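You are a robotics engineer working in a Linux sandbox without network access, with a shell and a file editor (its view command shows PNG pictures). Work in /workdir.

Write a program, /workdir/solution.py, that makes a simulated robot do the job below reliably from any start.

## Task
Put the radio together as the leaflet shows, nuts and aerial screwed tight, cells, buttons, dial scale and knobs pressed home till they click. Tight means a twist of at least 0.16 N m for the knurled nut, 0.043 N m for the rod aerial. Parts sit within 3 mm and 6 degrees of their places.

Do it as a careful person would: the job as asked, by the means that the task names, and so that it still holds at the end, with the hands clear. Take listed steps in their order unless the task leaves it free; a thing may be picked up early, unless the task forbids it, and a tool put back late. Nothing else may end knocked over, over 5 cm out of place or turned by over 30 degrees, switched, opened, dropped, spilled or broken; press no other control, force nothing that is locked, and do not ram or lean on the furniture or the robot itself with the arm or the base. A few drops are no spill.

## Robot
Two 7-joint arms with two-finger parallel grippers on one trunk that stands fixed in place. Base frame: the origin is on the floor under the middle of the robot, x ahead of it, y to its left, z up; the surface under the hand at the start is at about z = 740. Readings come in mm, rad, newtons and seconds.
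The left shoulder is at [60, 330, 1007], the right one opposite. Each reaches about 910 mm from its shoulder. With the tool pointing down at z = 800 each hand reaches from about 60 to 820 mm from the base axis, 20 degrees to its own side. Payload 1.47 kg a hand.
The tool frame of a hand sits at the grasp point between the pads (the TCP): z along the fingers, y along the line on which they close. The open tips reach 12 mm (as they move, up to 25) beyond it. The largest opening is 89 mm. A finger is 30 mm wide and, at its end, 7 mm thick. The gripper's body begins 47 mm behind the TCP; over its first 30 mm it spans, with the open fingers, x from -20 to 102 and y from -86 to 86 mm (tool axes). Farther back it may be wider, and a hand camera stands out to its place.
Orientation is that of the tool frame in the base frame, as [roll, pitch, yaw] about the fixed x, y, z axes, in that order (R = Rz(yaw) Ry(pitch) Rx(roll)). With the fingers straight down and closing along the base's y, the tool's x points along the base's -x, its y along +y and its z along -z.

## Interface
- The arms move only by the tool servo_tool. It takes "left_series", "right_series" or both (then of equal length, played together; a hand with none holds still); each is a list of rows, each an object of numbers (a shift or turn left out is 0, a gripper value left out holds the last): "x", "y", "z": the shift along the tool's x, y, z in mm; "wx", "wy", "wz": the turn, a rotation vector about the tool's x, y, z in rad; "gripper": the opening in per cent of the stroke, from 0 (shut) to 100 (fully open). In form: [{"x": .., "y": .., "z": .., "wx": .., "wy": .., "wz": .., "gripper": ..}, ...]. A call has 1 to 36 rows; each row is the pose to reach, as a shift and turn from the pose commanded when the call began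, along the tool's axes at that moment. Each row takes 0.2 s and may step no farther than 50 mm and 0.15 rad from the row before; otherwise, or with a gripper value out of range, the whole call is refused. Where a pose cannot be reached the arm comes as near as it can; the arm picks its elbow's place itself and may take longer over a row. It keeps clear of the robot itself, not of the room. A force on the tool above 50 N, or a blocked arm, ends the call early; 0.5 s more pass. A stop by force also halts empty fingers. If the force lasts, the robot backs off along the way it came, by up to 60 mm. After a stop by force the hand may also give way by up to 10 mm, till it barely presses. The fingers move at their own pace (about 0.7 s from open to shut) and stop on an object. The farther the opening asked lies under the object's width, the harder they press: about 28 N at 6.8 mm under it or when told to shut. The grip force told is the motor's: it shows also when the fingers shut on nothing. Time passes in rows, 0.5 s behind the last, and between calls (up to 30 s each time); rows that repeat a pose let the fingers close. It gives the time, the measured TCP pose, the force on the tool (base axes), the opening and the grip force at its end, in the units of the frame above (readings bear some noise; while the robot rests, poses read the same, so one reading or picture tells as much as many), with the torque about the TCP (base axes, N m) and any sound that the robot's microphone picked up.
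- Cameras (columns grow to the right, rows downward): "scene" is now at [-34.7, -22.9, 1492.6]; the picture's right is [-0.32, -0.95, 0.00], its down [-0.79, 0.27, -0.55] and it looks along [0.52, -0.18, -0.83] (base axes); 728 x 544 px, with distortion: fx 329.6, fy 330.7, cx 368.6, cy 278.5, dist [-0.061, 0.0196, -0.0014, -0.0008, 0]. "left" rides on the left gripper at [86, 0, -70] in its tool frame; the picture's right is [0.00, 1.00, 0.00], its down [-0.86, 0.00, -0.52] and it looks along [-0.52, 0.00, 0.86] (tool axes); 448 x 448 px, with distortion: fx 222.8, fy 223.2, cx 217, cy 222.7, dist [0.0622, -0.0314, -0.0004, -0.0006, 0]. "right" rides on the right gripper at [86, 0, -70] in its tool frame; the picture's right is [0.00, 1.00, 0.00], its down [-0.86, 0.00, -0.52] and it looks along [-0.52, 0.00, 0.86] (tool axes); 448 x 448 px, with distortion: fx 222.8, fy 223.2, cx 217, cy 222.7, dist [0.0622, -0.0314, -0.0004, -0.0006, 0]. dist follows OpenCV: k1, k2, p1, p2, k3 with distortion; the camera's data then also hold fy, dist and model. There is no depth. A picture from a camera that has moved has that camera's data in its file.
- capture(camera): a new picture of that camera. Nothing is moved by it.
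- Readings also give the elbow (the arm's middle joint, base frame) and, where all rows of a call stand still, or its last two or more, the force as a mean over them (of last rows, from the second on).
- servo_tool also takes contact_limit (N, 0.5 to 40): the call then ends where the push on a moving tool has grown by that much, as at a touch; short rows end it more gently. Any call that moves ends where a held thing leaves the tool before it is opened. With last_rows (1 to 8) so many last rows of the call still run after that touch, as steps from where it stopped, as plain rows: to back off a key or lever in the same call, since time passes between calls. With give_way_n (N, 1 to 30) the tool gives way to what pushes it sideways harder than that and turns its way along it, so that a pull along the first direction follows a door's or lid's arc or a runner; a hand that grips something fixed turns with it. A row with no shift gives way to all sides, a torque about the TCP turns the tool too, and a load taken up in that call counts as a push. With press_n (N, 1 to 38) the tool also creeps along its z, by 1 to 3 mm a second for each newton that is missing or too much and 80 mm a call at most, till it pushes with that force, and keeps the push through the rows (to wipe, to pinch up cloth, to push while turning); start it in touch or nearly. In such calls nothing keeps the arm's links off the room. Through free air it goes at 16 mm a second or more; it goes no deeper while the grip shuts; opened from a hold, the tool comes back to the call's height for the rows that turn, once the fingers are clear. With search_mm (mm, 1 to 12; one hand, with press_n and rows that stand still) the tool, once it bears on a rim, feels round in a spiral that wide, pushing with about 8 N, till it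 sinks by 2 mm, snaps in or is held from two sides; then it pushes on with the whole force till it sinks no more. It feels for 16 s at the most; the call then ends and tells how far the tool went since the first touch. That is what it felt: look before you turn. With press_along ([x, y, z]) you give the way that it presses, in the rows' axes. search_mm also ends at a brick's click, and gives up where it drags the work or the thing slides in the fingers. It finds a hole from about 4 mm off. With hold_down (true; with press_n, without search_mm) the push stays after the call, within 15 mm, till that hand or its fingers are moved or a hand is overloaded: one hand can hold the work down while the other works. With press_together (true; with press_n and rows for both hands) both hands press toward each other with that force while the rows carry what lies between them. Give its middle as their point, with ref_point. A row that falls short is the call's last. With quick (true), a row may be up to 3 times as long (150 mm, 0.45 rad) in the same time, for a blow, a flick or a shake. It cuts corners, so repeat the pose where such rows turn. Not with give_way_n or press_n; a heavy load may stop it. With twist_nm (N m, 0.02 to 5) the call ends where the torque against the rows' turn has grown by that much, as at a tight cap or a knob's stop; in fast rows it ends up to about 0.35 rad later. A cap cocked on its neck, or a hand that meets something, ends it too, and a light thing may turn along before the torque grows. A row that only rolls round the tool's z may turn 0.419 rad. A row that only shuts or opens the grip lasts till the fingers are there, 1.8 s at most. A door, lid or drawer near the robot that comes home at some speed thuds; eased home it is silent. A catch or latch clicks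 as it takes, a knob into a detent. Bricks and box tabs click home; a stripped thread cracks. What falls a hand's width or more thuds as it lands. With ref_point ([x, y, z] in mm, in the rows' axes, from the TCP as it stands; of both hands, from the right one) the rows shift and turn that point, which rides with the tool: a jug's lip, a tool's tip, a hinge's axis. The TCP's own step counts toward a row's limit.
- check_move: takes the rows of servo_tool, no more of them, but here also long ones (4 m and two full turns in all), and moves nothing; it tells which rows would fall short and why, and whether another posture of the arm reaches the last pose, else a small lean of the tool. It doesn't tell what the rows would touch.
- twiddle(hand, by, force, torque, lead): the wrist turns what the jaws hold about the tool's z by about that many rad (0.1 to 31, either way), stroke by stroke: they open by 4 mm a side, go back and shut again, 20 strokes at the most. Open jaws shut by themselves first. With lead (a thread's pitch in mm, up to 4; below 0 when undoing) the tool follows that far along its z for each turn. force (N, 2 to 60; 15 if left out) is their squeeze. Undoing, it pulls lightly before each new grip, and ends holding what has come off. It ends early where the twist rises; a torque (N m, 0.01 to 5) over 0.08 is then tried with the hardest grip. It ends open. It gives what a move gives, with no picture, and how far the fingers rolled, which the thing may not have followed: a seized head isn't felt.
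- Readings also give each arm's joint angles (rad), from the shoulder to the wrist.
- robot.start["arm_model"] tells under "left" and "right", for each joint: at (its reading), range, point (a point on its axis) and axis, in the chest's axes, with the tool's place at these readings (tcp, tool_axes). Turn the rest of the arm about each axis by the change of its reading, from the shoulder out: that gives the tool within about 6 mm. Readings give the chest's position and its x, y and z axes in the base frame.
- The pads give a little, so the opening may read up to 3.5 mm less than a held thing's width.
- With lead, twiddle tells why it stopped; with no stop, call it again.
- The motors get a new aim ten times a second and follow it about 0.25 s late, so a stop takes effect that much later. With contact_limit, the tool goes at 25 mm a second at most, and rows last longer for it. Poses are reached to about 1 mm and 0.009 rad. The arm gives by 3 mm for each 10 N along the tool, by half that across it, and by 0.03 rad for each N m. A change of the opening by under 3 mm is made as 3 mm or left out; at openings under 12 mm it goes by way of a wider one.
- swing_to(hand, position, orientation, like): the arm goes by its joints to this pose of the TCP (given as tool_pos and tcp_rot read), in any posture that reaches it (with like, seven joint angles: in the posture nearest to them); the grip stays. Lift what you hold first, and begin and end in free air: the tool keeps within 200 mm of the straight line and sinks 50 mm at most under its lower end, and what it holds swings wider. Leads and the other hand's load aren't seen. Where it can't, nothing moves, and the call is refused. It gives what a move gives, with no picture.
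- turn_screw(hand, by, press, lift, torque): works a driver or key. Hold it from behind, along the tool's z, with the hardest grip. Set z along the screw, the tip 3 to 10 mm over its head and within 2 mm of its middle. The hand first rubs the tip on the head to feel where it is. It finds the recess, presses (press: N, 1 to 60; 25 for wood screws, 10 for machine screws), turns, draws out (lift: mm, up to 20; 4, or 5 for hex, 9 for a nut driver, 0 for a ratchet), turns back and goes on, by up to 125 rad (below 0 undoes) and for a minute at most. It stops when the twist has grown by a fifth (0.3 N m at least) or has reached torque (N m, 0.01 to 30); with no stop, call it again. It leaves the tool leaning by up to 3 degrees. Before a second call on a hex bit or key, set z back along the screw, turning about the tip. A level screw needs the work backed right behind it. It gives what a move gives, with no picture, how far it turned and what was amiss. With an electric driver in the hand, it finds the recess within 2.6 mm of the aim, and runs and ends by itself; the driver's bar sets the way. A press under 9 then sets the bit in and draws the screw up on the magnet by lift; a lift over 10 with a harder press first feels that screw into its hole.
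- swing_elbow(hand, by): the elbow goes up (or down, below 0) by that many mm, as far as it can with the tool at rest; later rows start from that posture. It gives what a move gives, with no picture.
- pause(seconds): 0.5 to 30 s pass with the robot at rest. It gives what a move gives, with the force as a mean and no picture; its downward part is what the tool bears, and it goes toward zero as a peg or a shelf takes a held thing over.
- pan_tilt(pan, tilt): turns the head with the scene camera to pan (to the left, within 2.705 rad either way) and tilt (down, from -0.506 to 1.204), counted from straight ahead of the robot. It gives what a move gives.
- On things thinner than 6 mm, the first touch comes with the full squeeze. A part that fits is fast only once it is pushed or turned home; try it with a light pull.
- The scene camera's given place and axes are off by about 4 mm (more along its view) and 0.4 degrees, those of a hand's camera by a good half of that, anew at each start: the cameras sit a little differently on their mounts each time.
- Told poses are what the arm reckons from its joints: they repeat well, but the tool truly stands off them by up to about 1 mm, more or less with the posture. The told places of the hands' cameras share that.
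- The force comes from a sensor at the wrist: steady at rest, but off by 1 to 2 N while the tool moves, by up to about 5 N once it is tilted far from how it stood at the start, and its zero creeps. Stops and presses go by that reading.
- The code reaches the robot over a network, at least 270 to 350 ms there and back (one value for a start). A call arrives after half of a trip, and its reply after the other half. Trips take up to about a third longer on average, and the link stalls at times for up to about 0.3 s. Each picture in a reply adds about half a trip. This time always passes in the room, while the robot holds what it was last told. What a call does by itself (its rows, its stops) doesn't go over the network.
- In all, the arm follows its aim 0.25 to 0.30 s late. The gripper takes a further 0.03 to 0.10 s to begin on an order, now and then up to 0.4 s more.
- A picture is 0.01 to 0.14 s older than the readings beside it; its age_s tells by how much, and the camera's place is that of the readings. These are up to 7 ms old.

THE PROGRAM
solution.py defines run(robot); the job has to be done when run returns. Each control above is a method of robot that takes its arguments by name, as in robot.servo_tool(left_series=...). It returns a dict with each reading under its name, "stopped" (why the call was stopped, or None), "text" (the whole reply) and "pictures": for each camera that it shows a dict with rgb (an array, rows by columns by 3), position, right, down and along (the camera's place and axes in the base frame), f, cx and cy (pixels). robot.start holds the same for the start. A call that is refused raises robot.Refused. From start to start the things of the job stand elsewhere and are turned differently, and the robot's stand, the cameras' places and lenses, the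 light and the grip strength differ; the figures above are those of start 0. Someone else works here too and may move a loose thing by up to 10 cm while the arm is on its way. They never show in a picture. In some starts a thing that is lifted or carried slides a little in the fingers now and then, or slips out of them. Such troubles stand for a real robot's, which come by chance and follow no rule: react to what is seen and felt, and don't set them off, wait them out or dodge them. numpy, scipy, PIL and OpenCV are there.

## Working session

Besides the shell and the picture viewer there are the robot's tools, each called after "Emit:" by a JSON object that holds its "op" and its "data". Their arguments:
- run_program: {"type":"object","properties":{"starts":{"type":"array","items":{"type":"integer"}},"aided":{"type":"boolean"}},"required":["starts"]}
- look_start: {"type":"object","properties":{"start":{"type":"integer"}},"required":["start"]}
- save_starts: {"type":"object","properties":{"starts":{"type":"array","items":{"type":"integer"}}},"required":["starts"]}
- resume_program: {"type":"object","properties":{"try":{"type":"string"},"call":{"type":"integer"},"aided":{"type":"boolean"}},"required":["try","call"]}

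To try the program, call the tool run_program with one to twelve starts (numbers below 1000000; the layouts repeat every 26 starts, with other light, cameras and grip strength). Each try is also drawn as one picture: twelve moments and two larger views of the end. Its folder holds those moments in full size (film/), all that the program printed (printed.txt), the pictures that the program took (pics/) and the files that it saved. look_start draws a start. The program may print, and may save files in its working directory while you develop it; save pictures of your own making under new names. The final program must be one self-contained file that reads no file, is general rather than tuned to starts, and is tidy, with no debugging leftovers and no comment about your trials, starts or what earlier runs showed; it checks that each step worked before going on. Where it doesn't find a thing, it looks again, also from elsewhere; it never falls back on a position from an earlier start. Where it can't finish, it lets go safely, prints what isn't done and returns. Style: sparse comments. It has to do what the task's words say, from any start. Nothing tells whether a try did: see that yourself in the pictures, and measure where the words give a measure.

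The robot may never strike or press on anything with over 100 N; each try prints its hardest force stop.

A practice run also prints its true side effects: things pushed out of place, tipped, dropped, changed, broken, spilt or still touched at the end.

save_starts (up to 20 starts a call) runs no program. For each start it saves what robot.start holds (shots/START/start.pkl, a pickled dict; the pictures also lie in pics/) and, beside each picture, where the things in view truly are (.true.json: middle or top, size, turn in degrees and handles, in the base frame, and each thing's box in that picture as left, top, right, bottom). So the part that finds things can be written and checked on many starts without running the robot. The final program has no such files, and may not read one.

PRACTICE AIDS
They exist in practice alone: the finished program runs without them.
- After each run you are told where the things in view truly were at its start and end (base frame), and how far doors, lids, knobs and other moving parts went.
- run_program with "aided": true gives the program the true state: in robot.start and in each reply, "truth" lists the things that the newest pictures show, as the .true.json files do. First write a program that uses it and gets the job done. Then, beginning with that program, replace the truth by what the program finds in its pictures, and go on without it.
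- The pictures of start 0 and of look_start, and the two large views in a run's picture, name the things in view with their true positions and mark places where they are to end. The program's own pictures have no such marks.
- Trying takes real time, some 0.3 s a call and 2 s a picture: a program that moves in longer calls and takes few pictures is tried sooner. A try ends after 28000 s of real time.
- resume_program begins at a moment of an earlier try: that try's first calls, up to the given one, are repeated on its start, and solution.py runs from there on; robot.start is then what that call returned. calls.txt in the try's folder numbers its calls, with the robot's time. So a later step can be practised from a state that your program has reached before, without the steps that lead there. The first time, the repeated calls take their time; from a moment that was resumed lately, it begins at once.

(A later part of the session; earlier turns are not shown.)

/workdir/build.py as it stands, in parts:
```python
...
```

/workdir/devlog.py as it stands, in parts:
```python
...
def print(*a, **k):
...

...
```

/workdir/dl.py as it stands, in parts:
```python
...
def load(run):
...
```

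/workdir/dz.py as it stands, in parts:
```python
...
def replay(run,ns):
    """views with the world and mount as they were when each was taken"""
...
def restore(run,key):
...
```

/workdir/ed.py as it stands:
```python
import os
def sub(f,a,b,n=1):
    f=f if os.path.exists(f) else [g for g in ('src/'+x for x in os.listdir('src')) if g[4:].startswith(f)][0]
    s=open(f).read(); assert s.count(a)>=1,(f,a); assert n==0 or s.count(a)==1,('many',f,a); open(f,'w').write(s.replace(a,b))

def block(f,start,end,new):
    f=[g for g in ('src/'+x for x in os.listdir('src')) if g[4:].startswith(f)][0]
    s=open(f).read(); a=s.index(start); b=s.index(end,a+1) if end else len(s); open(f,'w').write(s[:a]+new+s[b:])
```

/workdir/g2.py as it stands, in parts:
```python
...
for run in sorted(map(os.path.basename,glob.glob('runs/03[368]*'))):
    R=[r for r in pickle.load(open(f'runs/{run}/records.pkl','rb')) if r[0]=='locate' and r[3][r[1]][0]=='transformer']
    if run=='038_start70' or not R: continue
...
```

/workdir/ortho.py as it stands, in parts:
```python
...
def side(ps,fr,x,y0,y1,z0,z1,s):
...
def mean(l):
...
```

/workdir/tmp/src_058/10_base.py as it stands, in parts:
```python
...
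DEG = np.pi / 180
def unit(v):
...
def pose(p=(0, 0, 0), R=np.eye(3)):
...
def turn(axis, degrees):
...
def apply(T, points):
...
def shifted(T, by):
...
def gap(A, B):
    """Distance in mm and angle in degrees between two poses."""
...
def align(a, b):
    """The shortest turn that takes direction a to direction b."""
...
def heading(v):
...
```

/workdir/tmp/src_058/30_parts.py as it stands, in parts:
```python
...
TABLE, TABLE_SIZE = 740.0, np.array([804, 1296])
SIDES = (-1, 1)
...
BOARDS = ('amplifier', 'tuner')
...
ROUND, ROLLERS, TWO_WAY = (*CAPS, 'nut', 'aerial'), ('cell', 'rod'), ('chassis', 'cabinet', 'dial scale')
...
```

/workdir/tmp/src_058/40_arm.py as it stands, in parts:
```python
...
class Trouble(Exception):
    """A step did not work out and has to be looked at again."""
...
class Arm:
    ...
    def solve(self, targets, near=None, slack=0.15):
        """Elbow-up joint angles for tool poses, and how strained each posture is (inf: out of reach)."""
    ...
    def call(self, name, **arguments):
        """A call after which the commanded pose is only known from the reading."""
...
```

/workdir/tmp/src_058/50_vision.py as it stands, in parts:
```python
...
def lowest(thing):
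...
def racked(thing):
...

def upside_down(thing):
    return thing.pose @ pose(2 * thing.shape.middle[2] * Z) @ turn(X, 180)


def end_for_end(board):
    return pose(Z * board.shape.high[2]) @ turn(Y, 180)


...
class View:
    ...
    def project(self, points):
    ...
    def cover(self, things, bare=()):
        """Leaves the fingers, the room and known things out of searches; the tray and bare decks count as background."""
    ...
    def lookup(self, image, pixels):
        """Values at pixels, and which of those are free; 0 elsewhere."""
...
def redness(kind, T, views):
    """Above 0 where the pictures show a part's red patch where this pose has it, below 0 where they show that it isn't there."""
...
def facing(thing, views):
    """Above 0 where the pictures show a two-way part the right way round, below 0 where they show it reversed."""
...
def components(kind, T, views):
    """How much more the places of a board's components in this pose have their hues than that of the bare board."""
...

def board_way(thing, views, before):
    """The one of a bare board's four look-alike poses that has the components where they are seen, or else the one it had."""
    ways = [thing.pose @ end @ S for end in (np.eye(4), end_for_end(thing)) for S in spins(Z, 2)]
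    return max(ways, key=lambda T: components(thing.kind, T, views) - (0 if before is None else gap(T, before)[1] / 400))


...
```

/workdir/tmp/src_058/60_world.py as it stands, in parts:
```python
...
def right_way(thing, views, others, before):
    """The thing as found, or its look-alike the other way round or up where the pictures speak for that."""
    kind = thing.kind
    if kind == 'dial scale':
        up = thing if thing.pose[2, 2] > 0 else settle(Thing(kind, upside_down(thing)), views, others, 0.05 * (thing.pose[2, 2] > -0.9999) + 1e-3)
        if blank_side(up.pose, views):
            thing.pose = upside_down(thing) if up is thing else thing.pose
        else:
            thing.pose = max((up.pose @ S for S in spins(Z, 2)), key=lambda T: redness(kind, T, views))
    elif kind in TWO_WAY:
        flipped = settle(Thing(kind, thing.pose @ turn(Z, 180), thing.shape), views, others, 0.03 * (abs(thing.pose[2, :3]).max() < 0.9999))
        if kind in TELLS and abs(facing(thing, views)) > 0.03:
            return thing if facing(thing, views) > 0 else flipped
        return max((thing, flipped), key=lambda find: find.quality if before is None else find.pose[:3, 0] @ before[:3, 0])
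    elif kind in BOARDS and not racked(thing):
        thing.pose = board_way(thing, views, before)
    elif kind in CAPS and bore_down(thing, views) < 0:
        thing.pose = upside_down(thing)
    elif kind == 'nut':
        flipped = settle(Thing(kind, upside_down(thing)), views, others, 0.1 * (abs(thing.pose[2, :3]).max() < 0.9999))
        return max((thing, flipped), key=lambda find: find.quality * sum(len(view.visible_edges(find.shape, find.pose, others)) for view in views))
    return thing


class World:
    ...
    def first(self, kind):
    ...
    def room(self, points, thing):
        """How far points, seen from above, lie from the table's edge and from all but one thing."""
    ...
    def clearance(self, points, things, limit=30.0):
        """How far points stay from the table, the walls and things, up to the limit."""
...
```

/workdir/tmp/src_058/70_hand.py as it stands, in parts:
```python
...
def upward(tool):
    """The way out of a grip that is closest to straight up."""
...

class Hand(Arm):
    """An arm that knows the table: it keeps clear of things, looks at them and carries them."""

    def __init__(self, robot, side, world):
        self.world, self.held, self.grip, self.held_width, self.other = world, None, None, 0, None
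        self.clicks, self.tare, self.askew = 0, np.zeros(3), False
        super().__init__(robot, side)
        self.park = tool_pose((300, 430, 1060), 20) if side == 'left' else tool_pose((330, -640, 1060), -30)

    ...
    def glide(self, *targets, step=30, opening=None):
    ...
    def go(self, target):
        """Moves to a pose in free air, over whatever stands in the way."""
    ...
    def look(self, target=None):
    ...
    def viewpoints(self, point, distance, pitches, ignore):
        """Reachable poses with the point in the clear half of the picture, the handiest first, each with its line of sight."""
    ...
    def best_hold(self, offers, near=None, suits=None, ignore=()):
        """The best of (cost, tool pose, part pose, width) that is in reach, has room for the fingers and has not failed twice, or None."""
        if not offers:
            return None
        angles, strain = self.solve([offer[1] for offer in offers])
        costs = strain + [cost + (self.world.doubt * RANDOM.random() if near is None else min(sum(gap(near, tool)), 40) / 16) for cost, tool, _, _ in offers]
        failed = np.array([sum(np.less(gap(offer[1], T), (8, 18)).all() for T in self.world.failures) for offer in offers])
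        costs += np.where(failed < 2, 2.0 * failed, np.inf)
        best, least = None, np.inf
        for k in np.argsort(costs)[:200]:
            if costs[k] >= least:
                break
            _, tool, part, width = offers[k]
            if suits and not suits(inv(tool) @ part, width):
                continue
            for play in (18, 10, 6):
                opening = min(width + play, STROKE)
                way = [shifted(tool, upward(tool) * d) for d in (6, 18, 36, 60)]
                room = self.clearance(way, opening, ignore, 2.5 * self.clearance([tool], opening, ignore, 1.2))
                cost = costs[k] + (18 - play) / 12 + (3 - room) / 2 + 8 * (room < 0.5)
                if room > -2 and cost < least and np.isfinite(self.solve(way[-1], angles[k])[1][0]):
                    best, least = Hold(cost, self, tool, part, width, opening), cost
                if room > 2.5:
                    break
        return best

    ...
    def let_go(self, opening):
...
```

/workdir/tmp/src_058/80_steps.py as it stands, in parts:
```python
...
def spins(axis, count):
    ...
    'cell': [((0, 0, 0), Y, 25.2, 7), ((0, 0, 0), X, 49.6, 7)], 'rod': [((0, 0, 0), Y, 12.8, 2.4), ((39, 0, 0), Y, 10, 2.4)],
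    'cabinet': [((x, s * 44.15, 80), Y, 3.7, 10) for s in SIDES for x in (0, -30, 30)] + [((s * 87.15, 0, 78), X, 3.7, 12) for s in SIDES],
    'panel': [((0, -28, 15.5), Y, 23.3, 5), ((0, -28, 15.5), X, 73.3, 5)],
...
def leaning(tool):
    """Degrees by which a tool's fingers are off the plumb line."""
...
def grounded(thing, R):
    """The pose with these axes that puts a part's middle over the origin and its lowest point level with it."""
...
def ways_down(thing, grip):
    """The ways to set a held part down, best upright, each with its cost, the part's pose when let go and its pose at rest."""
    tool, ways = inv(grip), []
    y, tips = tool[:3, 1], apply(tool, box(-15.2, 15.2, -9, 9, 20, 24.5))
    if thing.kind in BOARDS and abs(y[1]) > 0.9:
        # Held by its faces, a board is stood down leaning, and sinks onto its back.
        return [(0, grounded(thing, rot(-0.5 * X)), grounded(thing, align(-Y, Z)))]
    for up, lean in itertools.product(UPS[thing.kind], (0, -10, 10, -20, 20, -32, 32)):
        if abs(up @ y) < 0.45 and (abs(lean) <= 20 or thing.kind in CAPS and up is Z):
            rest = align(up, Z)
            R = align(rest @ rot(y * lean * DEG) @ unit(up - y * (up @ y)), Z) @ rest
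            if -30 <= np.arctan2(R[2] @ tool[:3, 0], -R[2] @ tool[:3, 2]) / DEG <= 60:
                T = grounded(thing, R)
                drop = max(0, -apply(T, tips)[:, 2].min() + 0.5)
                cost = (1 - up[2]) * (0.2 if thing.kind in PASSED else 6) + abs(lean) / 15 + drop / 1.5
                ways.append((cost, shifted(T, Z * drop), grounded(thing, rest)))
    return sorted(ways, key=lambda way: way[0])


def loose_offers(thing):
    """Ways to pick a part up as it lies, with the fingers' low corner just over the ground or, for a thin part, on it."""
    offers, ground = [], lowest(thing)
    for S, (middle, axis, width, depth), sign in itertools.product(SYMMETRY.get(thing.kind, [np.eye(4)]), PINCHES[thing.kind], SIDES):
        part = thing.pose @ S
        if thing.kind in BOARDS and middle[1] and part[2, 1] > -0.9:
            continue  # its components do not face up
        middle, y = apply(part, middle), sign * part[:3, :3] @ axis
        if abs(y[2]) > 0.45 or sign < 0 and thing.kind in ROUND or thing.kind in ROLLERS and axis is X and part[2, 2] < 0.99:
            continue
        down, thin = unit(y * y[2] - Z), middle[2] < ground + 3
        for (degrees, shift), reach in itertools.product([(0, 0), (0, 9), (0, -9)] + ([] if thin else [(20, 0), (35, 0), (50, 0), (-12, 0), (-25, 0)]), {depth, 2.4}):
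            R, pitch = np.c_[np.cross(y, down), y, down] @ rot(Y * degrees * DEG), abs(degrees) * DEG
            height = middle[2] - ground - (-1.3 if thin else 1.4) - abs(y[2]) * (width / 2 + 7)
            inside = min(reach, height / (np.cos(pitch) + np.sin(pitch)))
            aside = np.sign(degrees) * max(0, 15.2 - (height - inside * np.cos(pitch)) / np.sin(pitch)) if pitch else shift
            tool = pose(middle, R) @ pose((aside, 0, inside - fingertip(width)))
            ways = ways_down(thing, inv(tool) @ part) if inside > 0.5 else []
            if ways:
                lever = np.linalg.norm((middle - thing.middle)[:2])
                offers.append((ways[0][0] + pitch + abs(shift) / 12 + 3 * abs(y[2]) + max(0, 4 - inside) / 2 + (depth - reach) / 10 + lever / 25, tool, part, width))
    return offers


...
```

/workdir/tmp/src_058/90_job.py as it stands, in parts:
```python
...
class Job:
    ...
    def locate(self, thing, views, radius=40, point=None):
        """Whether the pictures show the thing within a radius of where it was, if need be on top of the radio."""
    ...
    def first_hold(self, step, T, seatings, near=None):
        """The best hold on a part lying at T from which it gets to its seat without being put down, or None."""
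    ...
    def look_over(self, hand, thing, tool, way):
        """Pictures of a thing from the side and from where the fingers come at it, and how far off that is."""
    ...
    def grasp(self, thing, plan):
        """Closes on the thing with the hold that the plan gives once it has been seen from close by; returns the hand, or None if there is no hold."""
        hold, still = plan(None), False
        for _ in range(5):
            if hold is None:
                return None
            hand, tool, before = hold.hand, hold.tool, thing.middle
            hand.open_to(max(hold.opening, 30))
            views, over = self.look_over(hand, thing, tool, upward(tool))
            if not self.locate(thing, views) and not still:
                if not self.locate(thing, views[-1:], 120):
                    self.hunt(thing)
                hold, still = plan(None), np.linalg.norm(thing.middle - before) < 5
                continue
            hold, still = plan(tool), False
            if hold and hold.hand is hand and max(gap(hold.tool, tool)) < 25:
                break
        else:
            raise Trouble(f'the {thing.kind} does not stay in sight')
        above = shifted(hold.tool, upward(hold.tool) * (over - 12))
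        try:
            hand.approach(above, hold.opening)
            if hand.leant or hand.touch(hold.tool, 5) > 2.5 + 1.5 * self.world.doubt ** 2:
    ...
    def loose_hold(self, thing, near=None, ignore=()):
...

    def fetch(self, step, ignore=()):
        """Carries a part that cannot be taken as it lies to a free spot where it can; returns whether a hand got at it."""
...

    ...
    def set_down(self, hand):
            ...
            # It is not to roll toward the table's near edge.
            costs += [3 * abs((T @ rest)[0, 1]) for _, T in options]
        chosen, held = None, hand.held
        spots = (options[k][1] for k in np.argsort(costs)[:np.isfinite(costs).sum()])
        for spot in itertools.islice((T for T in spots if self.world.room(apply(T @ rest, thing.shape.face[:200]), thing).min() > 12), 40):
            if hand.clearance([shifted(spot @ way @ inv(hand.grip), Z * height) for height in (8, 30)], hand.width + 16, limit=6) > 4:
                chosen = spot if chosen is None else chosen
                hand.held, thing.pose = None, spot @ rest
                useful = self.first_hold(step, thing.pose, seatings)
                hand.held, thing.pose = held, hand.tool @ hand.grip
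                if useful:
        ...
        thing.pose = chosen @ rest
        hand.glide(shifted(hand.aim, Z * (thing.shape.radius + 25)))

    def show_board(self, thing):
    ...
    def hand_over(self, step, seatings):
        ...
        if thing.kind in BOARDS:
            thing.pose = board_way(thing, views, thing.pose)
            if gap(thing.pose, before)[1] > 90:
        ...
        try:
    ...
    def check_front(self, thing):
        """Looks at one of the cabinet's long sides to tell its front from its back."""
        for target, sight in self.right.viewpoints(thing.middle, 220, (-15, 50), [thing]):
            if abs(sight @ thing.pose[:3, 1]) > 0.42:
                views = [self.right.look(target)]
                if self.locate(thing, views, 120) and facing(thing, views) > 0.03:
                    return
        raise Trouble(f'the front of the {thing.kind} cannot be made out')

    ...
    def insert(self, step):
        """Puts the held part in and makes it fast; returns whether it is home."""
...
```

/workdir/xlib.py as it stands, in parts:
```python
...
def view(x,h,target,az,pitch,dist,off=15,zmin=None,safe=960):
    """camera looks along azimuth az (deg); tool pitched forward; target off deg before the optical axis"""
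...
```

View /workdir/tmp/a.png

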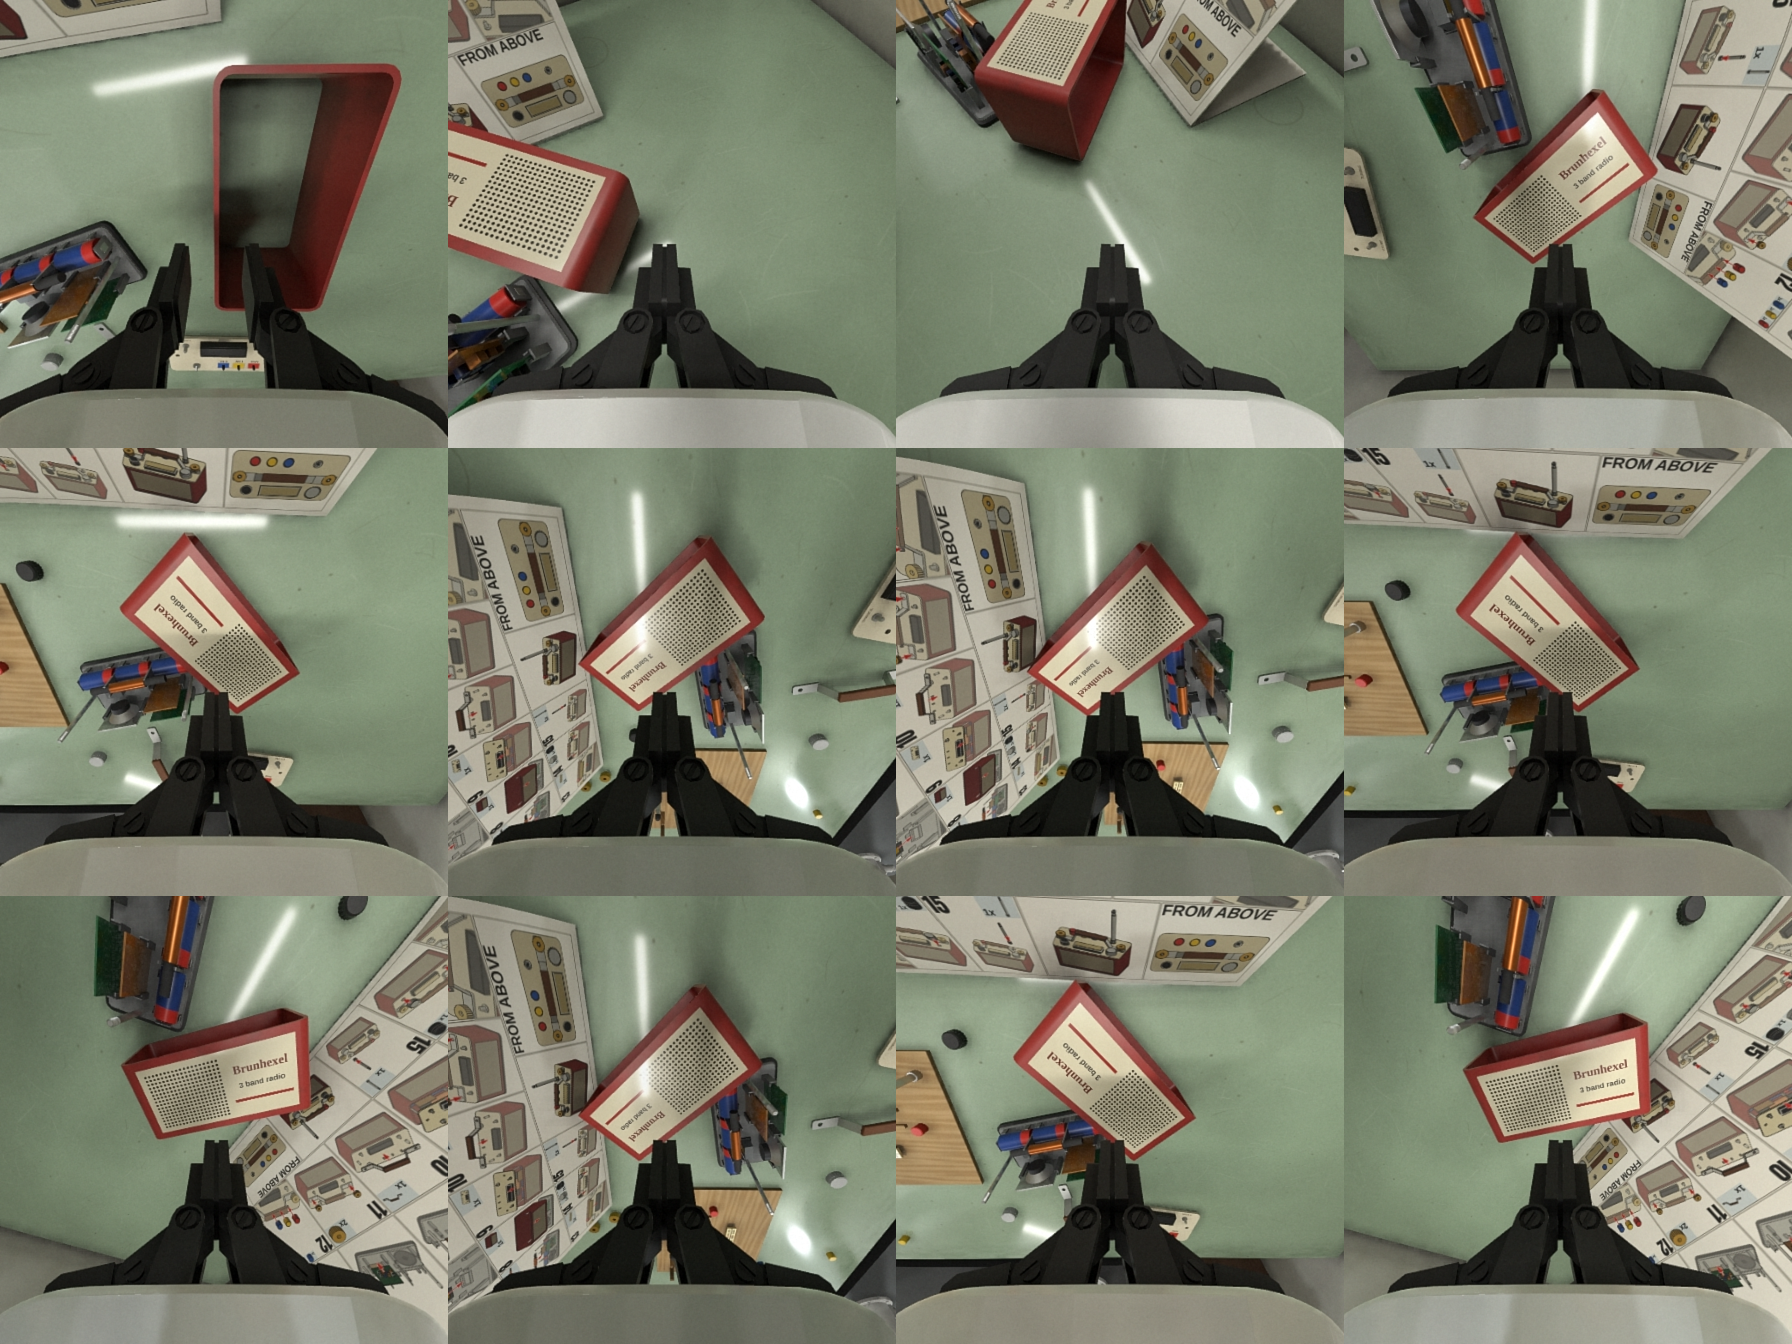

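```bash
cd /workdir && cat > /tmp/t.py <<'EOF'
import sys; sys.path.insert(0,'/workdir')
from dz import *
def parts(T, view):
    out=[]
    sq=unit(T[:3,3]+T[:3,2]*44-46*T[:3,1]-view.pose[:3,3])@T[:3,1]
    for s in SIDES:
        px=view.project(apply(T,[(s*x,-46.3,z) for x in np.arange(9,67,2.3) for z in np.arange(17,72,2.3)]))
        (b,free),(r,_)=(view.lookup(view.colours[...,k],px) for k in (0,1))
        out.append((b,r,free))
    free=out[0][2]&out[1][2]
    if free.mean()<.2 or sq<.15: return None
    return sq,free.mean(),np.median((out[1][0]-out[0][0])[free]),np.mean((out[1][1]-out[0][1])[free])
rows=[]
for run in sorted(glob.glob('runs/05[05]*')+glob.glob('runs/04[89]*')):
    run=run.split('/')[1]
    try: rec=pickle.load(open(f'runs/{run}/records.pkl','rb'))
    except Exception: continue
    for how,idx,ns,things in rec:
        if how=='locate' and things[idx][0]=='cabinet':
            w,arms,vs=replay(run,ns)
            for v in vs:
                v.cover([])
                p=parts(things[idx][1],v)
                if p: rows.append(p); print(run,v.n,np.round(p,3).tolist())
EOF
timeout 500 python3 /tmp/t.py
```

```text
049_start106 271 [0.408, 1.0, 0.065, 0.031]
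049_start107 291 [0.401, 1.0, -0.033, 0.046]
049_start108 269 [0.36, 1.0, 0.207, 0.012]
049_start112 259 [0.237, 1.0, 0.188, -0.009]
050_start116 287 [0.268, 1.0, 0.137, 0.04]
050_start118 342 [0.227, 1.0, 0.07, 0.024]
050_start119 404 [0.378, 1.0, 0.016, 0.047]
050_start122 293 [0.414, 1.0, 0.14, 0.005]
050_start123 273 [0.41, 1.0, -0.015, 0.027]
055_start106 561 [0.408, 1.0, 0.063, 0.033]
055_start111 756 [0.912, 1.0, -0.306, -0.04]
055_start111 758 [0.995, 1.0, -0.347, 0.012]
055_start111 760 [0.811, 1.0, -0.188, -0.034]
055_start111 776 [0.871, 1.0, -0.44, -0.046]
055_start111 776 [0.872, 1.0, -0.435, -0.049]
055_start111 778 [0.871, 1.0, -0.27, -0.033]
055_start111 780 [0.912, 1.0, -0.171, -0.019]
055_start111 782 [0.91, 1.0, -0.336, -0.037]
055_start111 784 [0.909, 1.0, -0.345, -0.041]
055_start111 794 [0.91, 0.958, -0.264, -0.043]
055_start111 796 [0.917, 1.0, -0.293, -0.037]
055_start111 798 [0.908, 1.0, -0.252, -0.018]
055_start111 807 [0.904, 0.745, -0.318, -0.043]
055_start111 809 [0.916, 1.0, -0.295, -0.04]
055_start111 811 [0.91, 1.0, -0.28, -0.017]
055_start111 820 [0.995, 1.0, -0.378, 0.018]
055_start111 822 [0.81, 1.0, -0.182, -0.036]
055_start111 825 [0.914, 1.0, -0.313, -0.04]
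055_start111 834 [0.995, 0.934, -0.081, -0.013]
055_start111 836 [0.912, 0.941, -0.203, -0.009]
055_start111 839 [0.811, 1.0, -0.176, -0.036]
055_start111 848 [0.995, 1.0, -0.384, 0.014]
055_start111 850 [0.814, 1.0, -0.184, -0.035]
055_start111 854 [0.812, 1.0, -0.179, -0.039]
055_start111 863 [0.869, 0.877, -0.452, -0.046]
055_start111 863 [0.87, 0.88, -0.457, -0.046]
055_start111 865 [0.992, 1.0, -0.383, 0.01]
055_start111 867 [0.995, 1.0, -0.391, 0.014]
055_start111 869 [0.813, 1.0, -0.182, -0.036]
055_start111 873 [0.812, 1.0, -0.189, -0.039]
055_start111 882 [0.995, 1.0, -0.397, 0.015]
055_start111 884 [0.811, 1.0, -0.183, -0.034]
055_start111 888 [0.814, 1.0, -0.18, -0.037]
055_start111 897 [0.993, 1.0, -0.407, 0.014]
055_start111 899 [0.798, 1.0, -0.185, -0.035]
055_start111 903 [0.799, 0.694, -0.179, -0.035]
055_start111 912 [0.995, 0.962, -0.322, 0.001]
055_start111 914 [0.812, 1.0, -0.179, -0.035]
055_start111 918 [0.811, 0.723, -0.174, -0.038]
055_start111 927 [0.994, 1.0, -0.327, 0.005]
055_start111 929 [0.811, 0.67, -0.163, -0.033]
055_start111 933 [0.799, 0.282, -0.177, -0.022]
055_start111 942 [0.995, 1.0, -0.374, 0.009]
055_start111 944 [0.81, 0.697, -0.162, -0.034]
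055_start111 948 [0.811, 0.296, -0.159, -0.022]
055_start111 984 [0.995, 0.623, -0.226, -0.013]
055_start111 986 [0.812, 0.309, -0.164, -0.032]
055_start111 999 [0.993, 0.628, -0.291, -0.008]
055_start111 1001 [0.808, 0.639, -0.165, -0.03]
055_start111 1015 [0.994, 0.671, -0.382, 0.004]
055_start111 1019 [0.808, 0.28, -0.154, -0.023]
055_start111 1032 [0.997, 0.715, -0.378, 0.004]
055_start111 1035 [0.816, 0.285, -0.15, -0.026]
055_start111 1047 [0.994, 0.593, -0.224, -0.014]
055_start111 1049 [0.822, 0.279, -0.164, -0.027]
055_start111 1062 [0.795, 0.261, -0.161, -0.021]
055_start111 1064 [0.989, 0.635, -0.261, -0.015]
055_start111 1079 [0.981, 0.548, -0.313, -0.019]
055_start111 1081 [0.995, 0.761, -0.334, -0.006]
055_start111 1083 [0.812, 0.378, -0.148, -0.026]
055_start111 1097 [0.995, 0.958, -0.364, -0.009]
055_start111 1099 [0.816, 0.614, -0.155, -0.029]
055_start111 1108 [0.829, 0.644, -0.155, -0.032]
055_start111 1116 [0.833, 0.579, 0.159, 0.028]
055_start111 1123 [0.818, 0.308, 0.142, 0.021]
055_start111 1130 [0.758, 0.454, 0.145, 0.031]
055_start111 1130 [0.759, 0.463, 0.142, 0.03]
055_start111 1133 [0.996, 0.918, 0.451, -0.0]
055_start111 1142 [0.817, 0.29, 0.118, 0.029]
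055_start113 751 [0.587, 0.571, -0.028, -0.053]
055_start113 755 [0.823, 0.848, -0.128, -0.002]
055_start113 766 [0.867, 0.957, -0.012, -0.046]
055_start113 766 [0.867, 0.957, -0.014, -0.047]
055_start113 768 [0.994, 1.0, 0.038, -0.058]
055_start113 772 [0.568, 0.612, -0.04, -0.046]
055_start113 774 [0.814, 0.88, -0.123, 0.003]
055_start113 783 [0.866, 0.631, -0.02, -0.029]
055_start113 785 [0.867, 0.987, -0.016, -0.047]
055_start113 789 [0.583, 0.588, -0.031, -0.052]
055_start113 793 [0.826, 0.841, -0.116, 0.003]
055_start113 844 [0.864, 1.0, -0.01, -0.047]
055_start113 844 [0.866, 1.0, 0.003, -0.046]
055_start113 846 [0.867, 0.875, 0.014, -0.051]
055_start113 850 [0.584, 0.694, -0.027, -0.042]
055_start113 854 [0.824, 0.925, -0.009, -0.06]
055_start113 862 [0.866, 0.649, -0.092, -0.058]
055_start113 862 [0.869, 0.667, 0.093, 0.054]
055_start113 864 [0.865, 0.702, -0.009, 0.052]
055_start113 866 [0.907, 0.925, 0.203, 0.008]
055_start113 868 [0.906, 1.0, 0.055, 0.048]
055_start113 870 [0.906, 1.0, 0.078, 0.056]
055_start113 879 [0.907, 0.913, 0.055, 0.041]
055_start113 881 [0.996, 0.982, -0.017, 0.054]
055_start113 883 [0.818, 1.0, 0.05, 0.051]
055_start113 892 [0.996, 0.979, -0.017, 0.054]
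055_start113 894 [0.907, 1.0, 0.069, 0.046]
055_start113 896 [0.818, 1.0, 0.056, 0.049]
055_start113 905 [0.906, 0.877, 0.215, 0.001]
055_start113 907 [0.907, 0.838, 0.114, 0.046]
055_start113 909 [0.909, 1.0, 0.072, 0.049]
055_start113 917 [0.907, 1.0, 0.074, 0.047]
055_start113 919 [0.907, 0.929, 0.161, 0.046]
055_start113 921 [0.906, 1.0, -0.035, 0.055]
055_start113 929 [0.908, 1.0, 0.062, 0.048]
055_start113 931 [0.996, 1.0, 0.071, 0.012]
055_start113 933 [0.82, 1.0, 0.074, 0.049]
055_start116 538 [0.273, 1.0, 0.134, 0.039]
055_start117 850 [0.323, 1.0, 0.303, -0.002]
```

```bash
cd /workdir && cat > /tmp/e.py <<'EOF'
import sys; sys.path.insert(0,'/workdir')
from ed import *
sub('50', """def upside_down(thing):""", """def fallen(kind, T):
    return kind == 'cabinet' and T is not None and T[2, 2] < 0.7


def upside_down(thing):""")
sub('50', """def end_for_end(board):
    return pose(Z * board.shape.high[2]) @ turn(Y, 180)""", """def end_for_end(thing):
    return pose(Z * thing.shape.high[2]) @ turn(Y, 180)""")
sub('50', '''def board_way(thing, views, before):
    """The one of a bare board's four look-alike poses that has the components where they are seen, or else the one it had."""
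    ways = [thing.pose @ end @ S for end in (np.eye(4), end_for_end(thing)) for S in spins(Z, 2)]
    return max(ways, key=lambda T: components(thing.kind, T, views) - (0 if before is None else gap(T, before)[1] / 400))
''', '''def lettering(kind, T, views):
    """Above 0 where the cabinet has its red back, its dark grille and its red lettering as in this pose."""
    half, votes = np.array([(x, -46.3, z) for x in np.arange(9, 67, 2.3) for z in np.arange(17, 72, 2.3)]), 25 * redness(kind, T, views)
    for view in views:
        if unit(apply(T, (0, -46, 44)) - view.pose[:3, 3]) @ T[:3, 1] > 0.18:
            sides = view.project(apply(T, [half, half * (-1, 1, 1)]))
            (brightness, free), (red, _) = (view.lookup(view.colours[..., k], sides) for k in (0, 1))
            if (free := free.all(0)).mean() > 0.2:
                votes += 5 * free.mean() * (np.median(np.subtract(*brightness[:, free])) + 5 * np.mean(np.subtract(*red[:, free])))
    return votes


def marked_way(thing, views, before):
    """The one of a board's or the cabinet's four look-alike poses that has its marks where they are seen, or else the one it had."""
    ways = [thing.pose @ end @ S for end in (np.eye(4), end_for_end(thing)) for S in spins(Z, 2)]
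    marks = components if thing.kind in BOARDS else lettering
    return max(ways, key=lambda T: marks(thing.kind, T, views) - (0 if before is None else gap(T, before)[1] / 400))
''')
sub('60', """    elif kind in TWO_WAY:
""", """    elif kind in BOARDS and not racked(thing) or fallen(kind, thing.pose) or fallen(kind, before):
        thing.pose = marked_way(thing, views, before)
    elif kind in TWO_WAY:
""")
sub('60', """    elif kind in BOARDS and not racked(thing):
        thing.pose = board_way(thing, views, before)
""", "")
sub('90', "thing.pose = board_way(thing, views, thing.pose)", "thing.pose = marked_way(thing, views, thing.pose)")
sub('70', '''class Hand(Arm):''', '''def way_out(tool):
    """Upward out of a grip, or backward where the fingers are so flat as to reach into something."""
    return upward(tool) if tool[2, 2] < -0.55 else -tool[:3, 2]


class Hand(Arm):''')
sub('70', "way = [shifted(tool, upward(tool) * d) for d in (6, 18, 36, 60)]", "way = [shifted(tool, way_out(tool) * d) for d in (6, 18, 36, 60)]")
sub('90', "self.look_over(hand, thing, tool, upward(tool))", "self.look_over(hand, thing, tool, way_out(tool))")
sub('90', "above = shifted(hold.tool, upward(hold.tool) * (over - 12))", "above = shifted(hold.tool, way_out(hold.tool) * (over - 12))")
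sub('80', "[((s * 87.15, 0, 78), X, 3.7, 12) for s in SIDES]", "[((s * 87.15, 0, z), X, 3.7, 16) for s in SIDES for z in (78, 10)]")
sub('80', "if -30 <= np.arctan2(R[2] @ tool[:3, 0], -R[2] @ tool[:3, 2]) / DEG <= 60:", "if -31.5 < np.arctan2(R[2] @ tool[:3, 0], -R[2] @ tool[:3, 2]) / DEG < 61.5:")
sub('80', """    offers, ground = [], lowest(thing)
""", """    offers, ground = [], lowest(thing)
    slants = [(degrees, 0) for degrees in ((60, -30) if thing.kind == 'cabinet' else (20, 35, 50, -12, -25))]
""")
sub('80', "([] if thin else [(20, 0), (35, 0), (50, 0), (-12, 0), (-25, 0)])", "([] if thin else slants)")
sub('90', """            costs += [3 * abs((T @ rest)[0, 1]) for _, T in options]
""", """            costs += [3 * abs((T @ rest)[0, 1]) for _, T in options]
        if fallen(thing.kind, rest):
            # With its openings to the left and right, a hand can reach into each.
            costs += [3 * abs((T @ rest)[0, 2]) for _, T in options]
""")
sub('90', """                useful = self.first_hold(step, thing.pose, seatings)
""", """                useful = self.can_stand_up(thing) if fallen(thing.kind, rest) else self.first_hold(step, thing.pose, seatings)
""")
sub('90', """    def fetch(self, step, ignore=()):""", """    def can_stand_up(self, thing):
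        hold = self.loose_hold(thing)
        return hold and hold.tool[:3, 2] @ thing.pose[:3, 2] < 0

    def fetch(self, step, ignore=()):""")
sub('90', """        hand.glide(shifted(hand.aim, Z * (thing.shape.radius + 25)))
""", """        hand.glide(hand.aim @ pose(-65 * Z) if thing.kind == 'cabinet' else shifted(hand.aim, Z * (thing.shape.radius + 25)))
""")
sub('90', '''        """Looks at one of the cabinet's long sides to tell its front from its back."""
        for target, sight in self.right.viewpoints(thing.middle, 220, (-15, 50), [thing]):
            if abs(sight @ thing.pose[:3, 1]) > 0.42:
                views = [self.right.look(target)]
                if self.locate(thing, views, 120) and facing(thing, views) > 0.03:
                    return
''', '''        """Looks at one of the cabinet's long sides to tell its front from its back; after trouble at the front, which also tells its top."""
        doubt = self.world.doubt
        sides = (side for side in self.right.viewpoints(thing.middle, 220, (-15, 50), [thing]) if abs(side[1] @ thing.pose[:3, 1]) > 0.42)
        for target, _ in sorted(sides, key=lambda side: side[1] @ thing.pose[:3, 1] > 0) if doubt else sides:
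            views = [self.right.look(target)]
            if self.locate(thing, views, 120) and facing(thing, views) > 0.03:
                thing.pose = marked_way(thing, views, thing.pose) if doubt else thing.pose
                print('  front', lettering(thing.kind, thing.pose, views), thing.pose[2, 2])  # dev
                return
''')
EOF
python3 /tmp/e.py; grep -n "board_way" src/*; cat > /tmp/t.py <<'EOF'
import sys; sys.path.insert(0,'/workdir')
from dz import *
rng=np.random.default_rng(1)
for run in ['050_start116','050_start119','050_start121','050_start123']:
    job=restore(run,'8'); th=job.steps[8].thing; T0=th.pose; ch=job.world.first('chassis')
    for k in range(8):
        while True:
            c=T0[:3,3]+(ch.middle-T0[:3,3])*rng.uniform(0,1)+rng.normal(size=3)*70; c[2]=TABLE
            th.pose=pose(c)@turn(Z,rng.uniform(0,360))@grounded(th,align(Y*rng.choice([-1,1]),Z))
            if job.world.room(apply(th.pose,th.shape.face[:300]),th).min()>1: break
        t=time.time(); h=job.loose_hold(th)
        print(run,c[:2].round(),'top at',round(heading(th.pose[:3,2])),h and (h.hand.side,round(h.cost,1),round(leaning(h.tool)),'UP' if h.tool[:3,2]@th.pose[:3,2]<0 else 'move'),round(time.time()-t,1))
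EOF
python3 /tmp/t.py
```

```text
050_start116 [ 734. -678.] top at 105 ('right', np.float64(5.7), 60, 'UP') 0.2
050_start116 [ 758. -422.] top at 10 ('right', np.float64(11.9), 60, 'move') 0.3
050_start116 [ 679. -564.] top at -96 ('right', np.float64(11.8), 60, 'move') 0.3
050_start116 [ 774. -606.] top at 136 ('right', np.float64(14.9), 30, 'UP') 0.3
050_start116 [ 654. -575.] top at 80 ('right', np.float64(11.4), 60, 'move') 0.4
050_start116 [ 734. -464.] top at -177 ('right', np.float64(5.8), 60, 'UP') 0.2
050_start116 [ 740. -688.] top at 170 ('right', np.float64(5.3), 60, 'UP') 0.2
050_start116 [ 727. -646.] top at 73 ('right', np.float64(5.5), 60, 'UP') 0.2
050_start119 [ 628. -551.] top at -171 ('right', np.float64(6.3), 60, 'UP') 0.2
050_start119 [ 712. -583.] top at 151 ('right', np.float64(5.2), 60, 'UP') 0.2
050_start119 [ 617. -561.] top at 20 ('right', np.float64(12.2), 60, 'move') 0.4
050_start119 [ 638. -503.] top at -27 ('right', np.float64(21.0), 30, 'move') 0.4
050_start119 [ 706. -623.] top at 149 ('right', np.float64(5.1), 60, 'UP') 0.2
050_start119 [ 693. -581.] top at -133 ('right', np.float64(6.0), 60, 'UP') 0.2
050_start119 [ 671. -577.] top at 48 ('right', np.float64(11.6), 60, 'move') 0.3
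050_start119 [ 648. -553.] top at -63 ('right', np.float64(12.2), 60, 'move') 0.4
050_start121 [ 524. -663.] top at -120 ('right', np.float64(5.4), 60, 'UP') 0.2
050_start121 [ 636. -536.] top at -177 ('right', np.float64(6.1), 60, 'UP') 0.2
050_start121 [ 699. -474.] top at -89 ('right', np.float64(11.8), 60, 'move') 0.3
050_start121 [ 563. -565.] top at -124 ('right', np.float64(5.5), 60, 'UP') 0.2
050_start121 [ 583. -509.] top at 97 ('right', np.float64(5.9), 60, 'UP') 0.2
050_start121 [ 661. -548.] top at -132 ('right', np.float64(5.6), 60, 'UP') 0.2
050_start121 [ 630. -594.] top at 39 ('right', np.float64(11.7), 60, 'move') 0.3
050_start121 [ 538. -679.] top at 25 ('right', np.float64(11.8), 60, 'move') 0.4
050_start123 [ 652. -513.] top at 85 ('right', np.float64(7.5), 60, 'UP') 0.3
050_start123 [ 592. -450.] top at -77 ('right', np.float64(5.2), 60, 'UP') 0.2
050_start123 [ 684. -367.] top at -151 ('right', np.float64(6.2), 60, 'UP') 0.2
050_start123 [ 645. -450.] top at -26 ('right', np.float64(21.0), 30, 'move') 0.5
050_start123 [ 647. -475.] top at 30 ('right', np.float64(12.2), 60, 'move') 0.4
050_start123 [ 623. -443.] top at 174 ('right', np.float64(6.1), 60, 'UP') 0.2
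050_start123 [ 612. -335.] top at -6 ('right', np.float64(21.1), 30, 'move') 0.7
050_start123 [ 675. -454.] top at 169 ('right', np.float64(15.0), 30, 'UP') 0.5
```

```bash
cd /workdir && cat > /tmp/e.py <<'EOF'
import sys; sys.path.insert(0,'/workdir')
from ed import *
sub('80', """    offers, ground = [], lowest(thing)
    slants = [(degrees, 0) for degrees in ((60, -30) if thing.kind == 'cabinet' else (20, 35, 50, -12, -25))]
""", """    offers, ground, tube = [], lowest(thing), thing.kind == 'cabinet'
    slants = [(degrees, 0) for degrees in (20, 35, 50, -12, -25) + (60, -30) * tube]
""")
sub('80', """            ways = ways_down(thing, inv(tool) @ part) if inside > 0.5 else []
""", """            ways = ways_down(thing, inv(tool) @ part) if inside > 0.5 and (not tube or abs(R[:, 2] @ part[:3, 2]) > 0.8) else []
""")
EOF
python3 /tmp/e.py; python3 /tmp/t.py | grep -v "60, "; cat > e13.py <<'EOF'

_lift13, DROPS, ATTEMPTS = Hand.lift, [0], 6


def _drop_lift(hand):
    _lift13(hand)
    thing = hand.held
    if thing.kind != 'cabinet' or DROPS[0] >= 1:
        return
    DROPS[0] += 1
    rng = np.random.default_rng(int(abs(sum(LOG.start['right_tool_pos'])) * 10))
    ch = hand.world.first('chassis')
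    ang = rng.choice([-75, 75, -75, 75, 100, -100])
    for k in range(400):
        if k % 50 == 49: ang = -ang
        c = thing.middle + (ch.middle - thing.middle) * rng.uniform(0, 0.7) + rng.normal(size=3) * 50; c[2] = TABLE + rng.uniform(20, 60)
        P = pose(c) @ turn(Z, heading(thing.pose[:3, 0]) + rng.uniform(-180, 180)) @ grounded(thing, turn(X, ang)[:3, :3])
        B = P @ inv(hand.grip)
        if np.isfinite(hand.solve([B, B @ pose(-70 * Z)])[1]).all() and hand.clearance([B, B @ pose(-70 * Z)]) > 8:
            before = thing.pose
            hand.go(B)
            print('  DROP', ang, thing.middle, thing.pose[:3, 2])
            hand.let_go(30); hand.glide(hand.aim @ pose(-70 * Z)); hand.call('pause', seconds=1)
            thing.pose = before
            raise Trouble('test drop')


def _only(self, step):
    if step.kind == 'cabinet':
        _do13(self, step)


_do13 = Job.do
Hand.lift, Job.do, Job.make_room = _drop_lift, _only, lambda self, step: None
EOF
python3 build.py 99 - - e13.py
```

```text
050_start116 [ 774. -606.] top at 136 None 0.1
050_start119 [ 638. -503.] top at -27 None 0.0
050_start123 [ 645. -450.] top at -26 None 0.1
050_start123 [ 612. -335.] top at -6 None 0.1
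050_start123 [ 675. -454.] top at 169 None 0.1
```

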